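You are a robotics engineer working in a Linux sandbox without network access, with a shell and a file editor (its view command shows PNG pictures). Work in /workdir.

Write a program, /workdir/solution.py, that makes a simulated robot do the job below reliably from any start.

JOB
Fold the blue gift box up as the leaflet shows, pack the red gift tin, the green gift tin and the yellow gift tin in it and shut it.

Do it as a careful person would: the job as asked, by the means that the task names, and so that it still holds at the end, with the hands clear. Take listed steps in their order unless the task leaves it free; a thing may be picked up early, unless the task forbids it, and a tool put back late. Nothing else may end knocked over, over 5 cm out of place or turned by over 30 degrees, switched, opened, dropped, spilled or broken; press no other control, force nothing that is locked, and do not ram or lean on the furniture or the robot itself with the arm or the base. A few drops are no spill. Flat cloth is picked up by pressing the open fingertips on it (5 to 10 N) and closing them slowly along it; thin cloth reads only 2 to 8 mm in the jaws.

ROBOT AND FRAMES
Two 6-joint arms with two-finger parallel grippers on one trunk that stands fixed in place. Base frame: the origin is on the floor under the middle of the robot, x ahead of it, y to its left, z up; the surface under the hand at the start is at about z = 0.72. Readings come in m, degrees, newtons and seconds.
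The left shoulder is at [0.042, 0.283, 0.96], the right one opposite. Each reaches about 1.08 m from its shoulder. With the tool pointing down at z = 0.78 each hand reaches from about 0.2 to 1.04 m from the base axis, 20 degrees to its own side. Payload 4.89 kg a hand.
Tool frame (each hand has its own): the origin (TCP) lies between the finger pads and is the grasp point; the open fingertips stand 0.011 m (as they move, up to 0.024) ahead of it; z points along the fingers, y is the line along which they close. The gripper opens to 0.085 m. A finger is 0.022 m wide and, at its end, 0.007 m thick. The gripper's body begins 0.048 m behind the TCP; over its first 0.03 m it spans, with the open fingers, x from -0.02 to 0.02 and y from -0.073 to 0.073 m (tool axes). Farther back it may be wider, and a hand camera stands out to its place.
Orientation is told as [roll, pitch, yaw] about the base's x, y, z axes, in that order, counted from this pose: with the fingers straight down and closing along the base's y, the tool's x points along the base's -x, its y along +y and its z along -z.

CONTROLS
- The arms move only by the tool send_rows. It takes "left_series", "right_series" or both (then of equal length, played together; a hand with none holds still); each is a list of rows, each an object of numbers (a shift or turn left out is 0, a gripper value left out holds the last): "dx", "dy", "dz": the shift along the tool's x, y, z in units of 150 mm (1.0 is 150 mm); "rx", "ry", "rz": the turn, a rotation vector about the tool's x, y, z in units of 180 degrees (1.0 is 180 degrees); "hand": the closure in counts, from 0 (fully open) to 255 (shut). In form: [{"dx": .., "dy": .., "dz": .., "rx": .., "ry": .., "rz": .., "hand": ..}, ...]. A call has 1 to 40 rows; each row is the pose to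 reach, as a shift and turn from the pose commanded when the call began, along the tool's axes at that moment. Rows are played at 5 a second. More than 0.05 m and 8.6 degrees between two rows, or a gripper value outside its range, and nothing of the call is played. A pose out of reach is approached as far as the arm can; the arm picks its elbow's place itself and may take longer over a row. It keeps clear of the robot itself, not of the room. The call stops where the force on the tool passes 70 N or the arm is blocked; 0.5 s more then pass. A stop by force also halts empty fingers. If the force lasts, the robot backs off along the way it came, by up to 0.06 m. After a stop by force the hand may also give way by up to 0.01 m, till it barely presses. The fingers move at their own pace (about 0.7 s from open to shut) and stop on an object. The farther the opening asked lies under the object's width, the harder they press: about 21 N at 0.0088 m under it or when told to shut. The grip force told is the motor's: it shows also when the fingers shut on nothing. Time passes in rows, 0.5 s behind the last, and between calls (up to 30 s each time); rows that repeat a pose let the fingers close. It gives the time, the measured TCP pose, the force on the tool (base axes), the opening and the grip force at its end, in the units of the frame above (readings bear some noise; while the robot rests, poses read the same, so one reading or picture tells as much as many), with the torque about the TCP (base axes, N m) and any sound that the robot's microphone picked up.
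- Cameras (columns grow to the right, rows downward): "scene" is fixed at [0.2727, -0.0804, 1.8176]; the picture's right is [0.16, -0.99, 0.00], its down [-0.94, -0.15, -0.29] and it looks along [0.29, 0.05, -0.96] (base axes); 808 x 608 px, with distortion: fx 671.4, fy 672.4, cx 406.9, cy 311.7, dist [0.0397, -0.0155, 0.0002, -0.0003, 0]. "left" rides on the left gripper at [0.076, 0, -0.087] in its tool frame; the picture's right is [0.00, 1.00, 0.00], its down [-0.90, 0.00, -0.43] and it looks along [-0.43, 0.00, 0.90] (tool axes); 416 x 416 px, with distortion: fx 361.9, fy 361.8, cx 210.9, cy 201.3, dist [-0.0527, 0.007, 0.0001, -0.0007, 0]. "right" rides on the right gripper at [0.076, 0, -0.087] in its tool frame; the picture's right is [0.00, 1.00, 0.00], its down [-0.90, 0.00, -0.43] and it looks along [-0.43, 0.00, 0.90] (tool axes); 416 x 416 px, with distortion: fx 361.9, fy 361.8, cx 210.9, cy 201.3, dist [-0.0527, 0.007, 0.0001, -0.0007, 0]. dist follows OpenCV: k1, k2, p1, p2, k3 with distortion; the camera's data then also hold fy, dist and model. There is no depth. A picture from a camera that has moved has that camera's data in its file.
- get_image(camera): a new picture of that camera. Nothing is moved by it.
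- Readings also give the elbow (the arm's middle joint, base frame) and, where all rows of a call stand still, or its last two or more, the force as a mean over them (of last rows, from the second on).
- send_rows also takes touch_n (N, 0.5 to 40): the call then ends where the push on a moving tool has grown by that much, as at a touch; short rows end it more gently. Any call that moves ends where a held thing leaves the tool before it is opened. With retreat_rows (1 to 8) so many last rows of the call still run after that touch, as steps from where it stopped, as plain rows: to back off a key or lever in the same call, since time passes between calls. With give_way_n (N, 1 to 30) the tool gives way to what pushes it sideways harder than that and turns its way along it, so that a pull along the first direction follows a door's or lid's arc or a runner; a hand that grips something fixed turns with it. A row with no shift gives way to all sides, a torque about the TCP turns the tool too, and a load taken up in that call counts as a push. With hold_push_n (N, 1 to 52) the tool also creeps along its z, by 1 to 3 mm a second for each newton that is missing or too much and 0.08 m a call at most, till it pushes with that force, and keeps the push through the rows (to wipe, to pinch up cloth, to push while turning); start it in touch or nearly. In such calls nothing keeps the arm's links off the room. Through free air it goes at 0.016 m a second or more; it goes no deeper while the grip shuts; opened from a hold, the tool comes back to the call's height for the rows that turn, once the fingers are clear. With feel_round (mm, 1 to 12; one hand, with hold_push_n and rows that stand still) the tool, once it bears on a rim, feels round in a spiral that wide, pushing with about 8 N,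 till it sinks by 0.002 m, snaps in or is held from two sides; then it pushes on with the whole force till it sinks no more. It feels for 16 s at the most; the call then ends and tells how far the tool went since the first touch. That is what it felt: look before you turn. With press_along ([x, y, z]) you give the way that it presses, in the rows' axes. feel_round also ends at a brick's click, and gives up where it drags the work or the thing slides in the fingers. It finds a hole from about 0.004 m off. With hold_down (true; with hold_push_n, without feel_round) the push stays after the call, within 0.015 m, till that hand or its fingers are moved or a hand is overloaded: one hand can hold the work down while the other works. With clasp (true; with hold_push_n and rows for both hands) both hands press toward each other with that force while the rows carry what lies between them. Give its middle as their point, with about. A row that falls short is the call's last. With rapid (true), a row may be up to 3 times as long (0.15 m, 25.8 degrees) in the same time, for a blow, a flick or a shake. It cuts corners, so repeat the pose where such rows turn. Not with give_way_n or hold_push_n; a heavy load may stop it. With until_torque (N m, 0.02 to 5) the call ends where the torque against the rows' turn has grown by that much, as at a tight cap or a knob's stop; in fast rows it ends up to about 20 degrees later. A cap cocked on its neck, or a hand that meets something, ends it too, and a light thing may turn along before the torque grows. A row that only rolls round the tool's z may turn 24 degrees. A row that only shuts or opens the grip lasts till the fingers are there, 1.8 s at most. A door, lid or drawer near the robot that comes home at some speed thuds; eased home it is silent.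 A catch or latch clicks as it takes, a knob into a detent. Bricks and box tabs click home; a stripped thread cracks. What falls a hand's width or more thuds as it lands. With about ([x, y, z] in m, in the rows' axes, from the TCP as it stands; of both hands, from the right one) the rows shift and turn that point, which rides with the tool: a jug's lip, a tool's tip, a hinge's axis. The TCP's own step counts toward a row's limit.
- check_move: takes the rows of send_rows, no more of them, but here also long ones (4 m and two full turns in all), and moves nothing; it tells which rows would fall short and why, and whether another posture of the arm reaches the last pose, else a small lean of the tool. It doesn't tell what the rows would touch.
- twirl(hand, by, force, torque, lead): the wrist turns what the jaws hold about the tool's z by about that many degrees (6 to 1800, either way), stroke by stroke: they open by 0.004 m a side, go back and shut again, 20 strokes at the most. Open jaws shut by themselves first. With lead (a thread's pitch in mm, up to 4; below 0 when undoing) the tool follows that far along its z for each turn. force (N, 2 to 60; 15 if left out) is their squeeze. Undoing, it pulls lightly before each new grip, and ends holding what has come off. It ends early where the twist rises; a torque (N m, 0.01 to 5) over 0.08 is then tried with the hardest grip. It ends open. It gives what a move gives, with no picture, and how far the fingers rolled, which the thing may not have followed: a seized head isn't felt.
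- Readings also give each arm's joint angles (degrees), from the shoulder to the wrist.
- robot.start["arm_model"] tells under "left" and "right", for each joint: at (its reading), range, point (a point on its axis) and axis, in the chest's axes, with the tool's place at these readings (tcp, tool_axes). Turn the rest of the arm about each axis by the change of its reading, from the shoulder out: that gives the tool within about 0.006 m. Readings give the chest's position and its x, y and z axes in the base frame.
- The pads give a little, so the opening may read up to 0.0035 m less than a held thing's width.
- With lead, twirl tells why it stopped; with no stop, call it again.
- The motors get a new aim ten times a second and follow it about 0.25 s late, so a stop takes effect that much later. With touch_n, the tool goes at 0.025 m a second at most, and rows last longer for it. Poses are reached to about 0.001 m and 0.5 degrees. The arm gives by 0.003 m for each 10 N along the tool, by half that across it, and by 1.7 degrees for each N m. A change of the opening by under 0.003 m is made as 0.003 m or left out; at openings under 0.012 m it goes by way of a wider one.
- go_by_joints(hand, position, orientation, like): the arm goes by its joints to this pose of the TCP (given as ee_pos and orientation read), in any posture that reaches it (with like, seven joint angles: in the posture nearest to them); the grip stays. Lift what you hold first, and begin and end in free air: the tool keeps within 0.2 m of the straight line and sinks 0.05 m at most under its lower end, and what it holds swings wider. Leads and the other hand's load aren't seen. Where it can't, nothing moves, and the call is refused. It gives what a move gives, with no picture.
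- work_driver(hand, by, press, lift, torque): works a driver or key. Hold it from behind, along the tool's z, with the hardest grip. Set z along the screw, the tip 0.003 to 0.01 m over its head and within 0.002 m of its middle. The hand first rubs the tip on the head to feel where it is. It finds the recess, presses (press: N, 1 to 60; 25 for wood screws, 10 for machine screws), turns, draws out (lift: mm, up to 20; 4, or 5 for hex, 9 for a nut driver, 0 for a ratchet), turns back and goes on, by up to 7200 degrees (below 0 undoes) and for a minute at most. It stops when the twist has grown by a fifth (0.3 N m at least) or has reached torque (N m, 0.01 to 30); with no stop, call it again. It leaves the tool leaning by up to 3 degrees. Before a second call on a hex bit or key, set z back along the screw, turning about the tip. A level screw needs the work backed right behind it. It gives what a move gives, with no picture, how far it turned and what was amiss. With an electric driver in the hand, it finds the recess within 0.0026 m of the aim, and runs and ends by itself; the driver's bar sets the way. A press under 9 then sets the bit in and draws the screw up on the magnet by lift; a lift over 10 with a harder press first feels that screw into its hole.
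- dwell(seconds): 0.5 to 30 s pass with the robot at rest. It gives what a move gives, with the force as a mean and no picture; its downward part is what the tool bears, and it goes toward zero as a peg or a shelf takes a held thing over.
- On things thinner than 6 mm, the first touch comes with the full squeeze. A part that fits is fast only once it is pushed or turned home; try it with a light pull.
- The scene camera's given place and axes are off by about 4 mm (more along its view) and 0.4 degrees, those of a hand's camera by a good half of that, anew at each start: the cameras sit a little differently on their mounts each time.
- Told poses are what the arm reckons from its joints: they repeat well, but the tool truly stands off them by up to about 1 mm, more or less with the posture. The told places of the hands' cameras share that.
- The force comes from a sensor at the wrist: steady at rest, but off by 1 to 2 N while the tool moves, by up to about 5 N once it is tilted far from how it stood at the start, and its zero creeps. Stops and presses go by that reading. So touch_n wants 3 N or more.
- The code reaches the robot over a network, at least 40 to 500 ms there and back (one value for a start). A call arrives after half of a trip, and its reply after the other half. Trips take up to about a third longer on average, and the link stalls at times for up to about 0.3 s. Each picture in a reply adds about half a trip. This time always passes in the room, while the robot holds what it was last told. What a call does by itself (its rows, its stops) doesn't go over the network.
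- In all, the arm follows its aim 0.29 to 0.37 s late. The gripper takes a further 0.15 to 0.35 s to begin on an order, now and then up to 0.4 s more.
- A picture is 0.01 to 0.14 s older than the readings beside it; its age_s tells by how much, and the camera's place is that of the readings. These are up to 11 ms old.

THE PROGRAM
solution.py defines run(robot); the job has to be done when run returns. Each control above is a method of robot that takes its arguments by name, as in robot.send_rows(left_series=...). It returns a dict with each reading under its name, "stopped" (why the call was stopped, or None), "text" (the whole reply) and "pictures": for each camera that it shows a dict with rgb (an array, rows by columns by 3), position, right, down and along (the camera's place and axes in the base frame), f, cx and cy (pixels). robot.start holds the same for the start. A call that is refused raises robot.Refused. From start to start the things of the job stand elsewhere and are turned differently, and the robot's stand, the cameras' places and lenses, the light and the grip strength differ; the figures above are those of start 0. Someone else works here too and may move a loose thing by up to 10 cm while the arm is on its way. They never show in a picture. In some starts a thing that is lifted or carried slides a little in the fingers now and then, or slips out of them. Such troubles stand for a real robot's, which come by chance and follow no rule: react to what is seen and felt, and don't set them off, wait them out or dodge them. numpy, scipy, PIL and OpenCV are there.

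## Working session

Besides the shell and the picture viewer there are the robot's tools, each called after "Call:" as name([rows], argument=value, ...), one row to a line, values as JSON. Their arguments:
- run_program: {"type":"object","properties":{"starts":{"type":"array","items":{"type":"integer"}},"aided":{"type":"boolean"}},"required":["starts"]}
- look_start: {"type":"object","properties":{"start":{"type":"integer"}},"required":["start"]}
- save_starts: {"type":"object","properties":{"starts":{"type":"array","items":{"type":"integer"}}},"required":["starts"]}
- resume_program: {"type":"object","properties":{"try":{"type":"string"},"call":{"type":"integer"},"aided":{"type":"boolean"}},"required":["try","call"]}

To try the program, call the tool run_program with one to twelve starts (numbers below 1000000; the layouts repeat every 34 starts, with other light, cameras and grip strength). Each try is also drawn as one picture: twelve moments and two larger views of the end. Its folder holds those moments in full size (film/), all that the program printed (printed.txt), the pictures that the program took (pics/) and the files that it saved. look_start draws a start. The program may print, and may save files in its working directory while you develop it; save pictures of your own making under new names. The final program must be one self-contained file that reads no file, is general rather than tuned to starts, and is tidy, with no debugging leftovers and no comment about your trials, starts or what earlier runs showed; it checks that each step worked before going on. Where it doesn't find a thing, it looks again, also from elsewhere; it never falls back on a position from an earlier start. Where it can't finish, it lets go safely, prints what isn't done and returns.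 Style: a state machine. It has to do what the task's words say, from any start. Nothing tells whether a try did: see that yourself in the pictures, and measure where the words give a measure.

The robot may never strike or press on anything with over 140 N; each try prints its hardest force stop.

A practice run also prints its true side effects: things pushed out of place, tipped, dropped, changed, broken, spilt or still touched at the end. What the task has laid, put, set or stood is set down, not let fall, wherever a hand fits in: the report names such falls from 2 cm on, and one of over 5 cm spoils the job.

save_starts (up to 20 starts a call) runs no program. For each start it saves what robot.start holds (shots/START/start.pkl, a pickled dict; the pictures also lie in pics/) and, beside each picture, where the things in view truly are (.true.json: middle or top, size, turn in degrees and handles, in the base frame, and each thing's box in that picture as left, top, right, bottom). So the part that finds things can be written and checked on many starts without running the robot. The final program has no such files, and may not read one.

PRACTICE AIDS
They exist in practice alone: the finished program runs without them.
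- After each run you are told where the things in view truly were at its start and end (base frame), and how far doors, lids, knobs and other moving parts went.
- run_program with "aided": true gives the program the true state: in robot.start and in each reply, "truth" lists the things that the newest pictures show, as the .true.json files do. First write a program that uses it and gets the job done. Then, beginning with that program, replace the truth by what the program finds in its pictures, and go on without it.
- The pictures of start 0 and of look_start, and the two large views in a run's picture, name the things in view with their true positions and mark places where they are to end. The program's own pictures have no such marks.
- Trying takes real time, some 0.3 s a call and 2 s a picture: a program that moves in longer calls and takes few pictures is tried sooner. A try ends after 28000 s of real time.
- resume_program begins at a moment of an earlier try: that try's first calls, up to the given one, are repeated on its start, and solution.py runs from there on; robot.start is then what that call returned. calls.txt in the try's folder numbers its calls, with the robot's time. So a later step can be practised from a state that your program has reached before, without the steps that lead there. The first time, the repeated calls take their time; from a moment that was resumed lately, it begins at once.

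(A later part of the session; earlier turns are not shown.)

View /workdir/v/a.png

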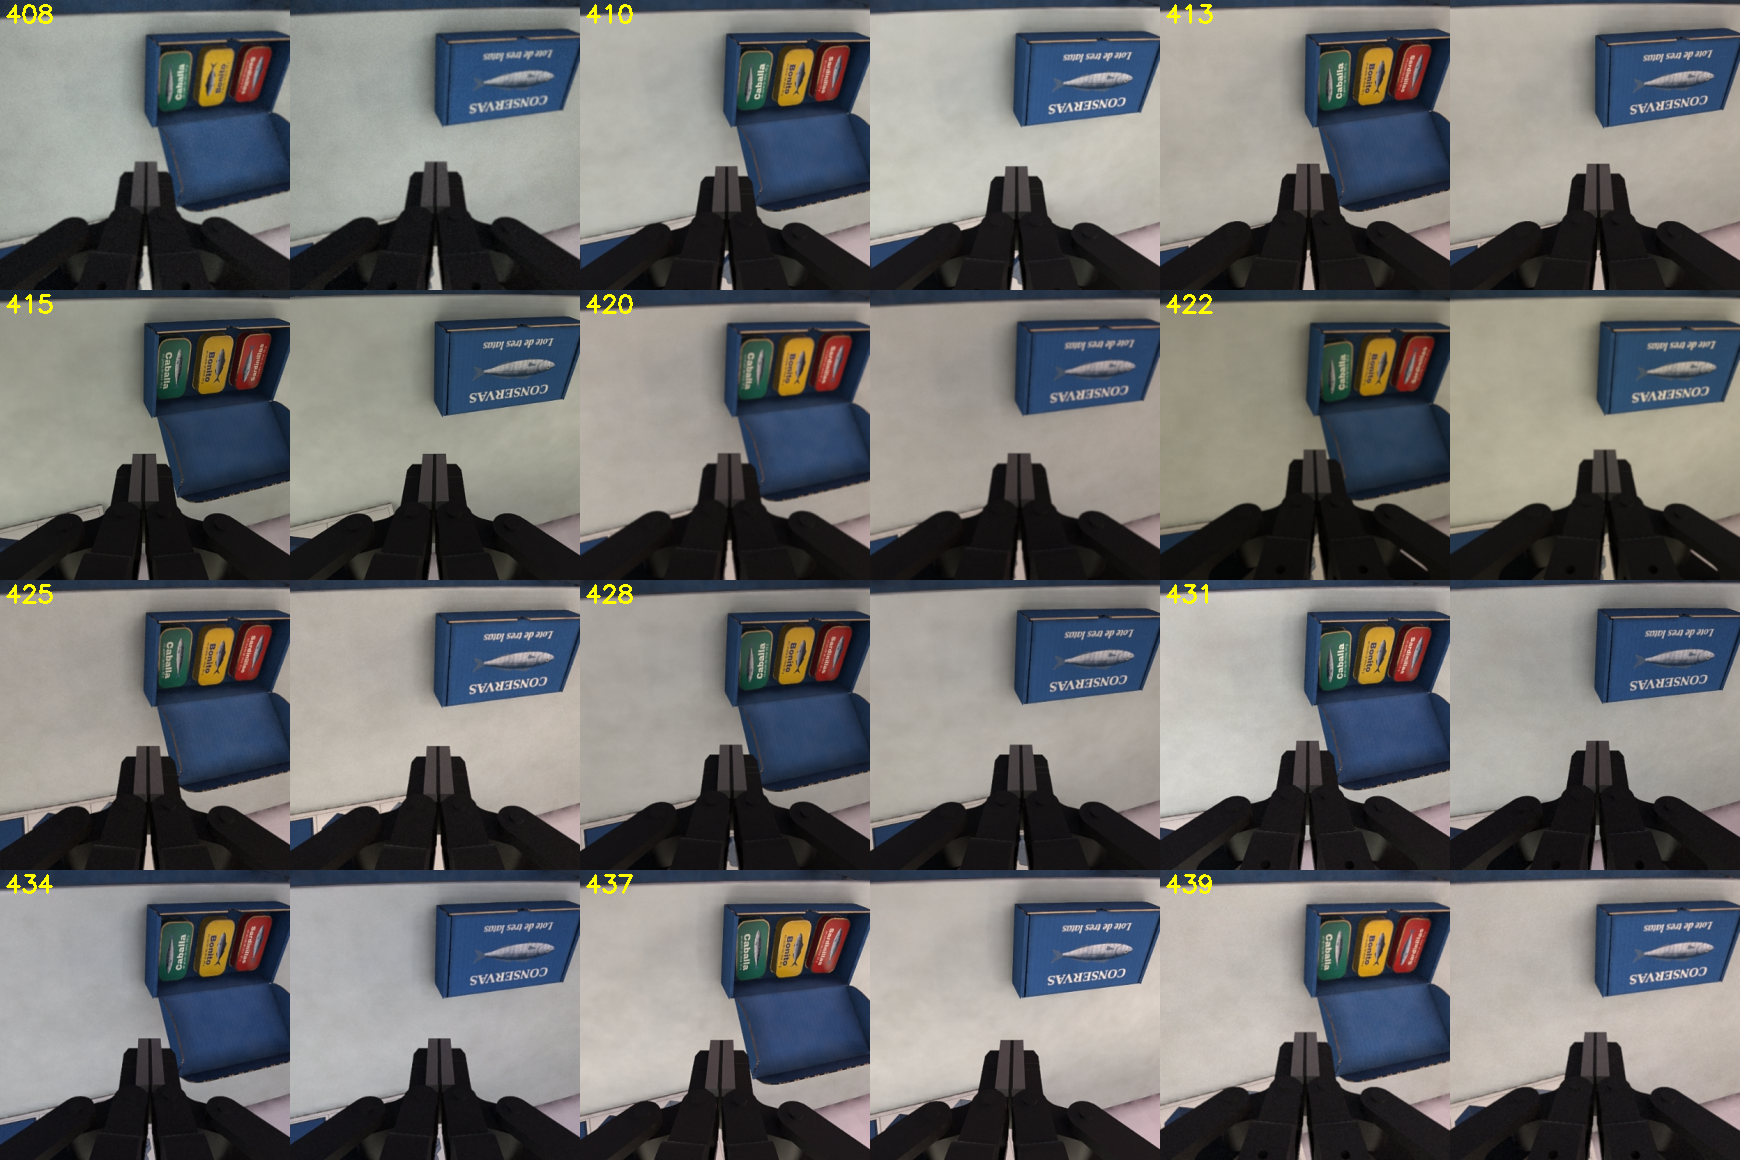

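```bash
cd /workdir; cmp solution.py runs/075_start439/solution.py && echo identical; (cd dev; python3 lint.py); grep -nE "open\(|imwrite|pickle|truth|np\.load|np\.save|start ?[0-9]|sleep|TODO|debug" solution.py; grep -n "print(" solution.py; grep -nE "^(import|from) " solution.py
```

```text
identical
[]
920:def lid_by_print(pictures, known):
1029:                    print("Not done:", self.left_to_do())
1038:                print(f"{state.__name__}: {trouble}")
1040:        print("Done: the box is folded, packed and shut.")
1062:                print(f"backing off: {trouble}")
1422:        lid = lid_by_print(self.look(self.moves.watch), self.known)
6:import collections
7:import contextlib
8:import itertools
9:import math
10:import re
12:import cv2
13:import numpy as np
14:from scipy import optimize, spatial
15:from scipy.spatial.transform import Rotation
```

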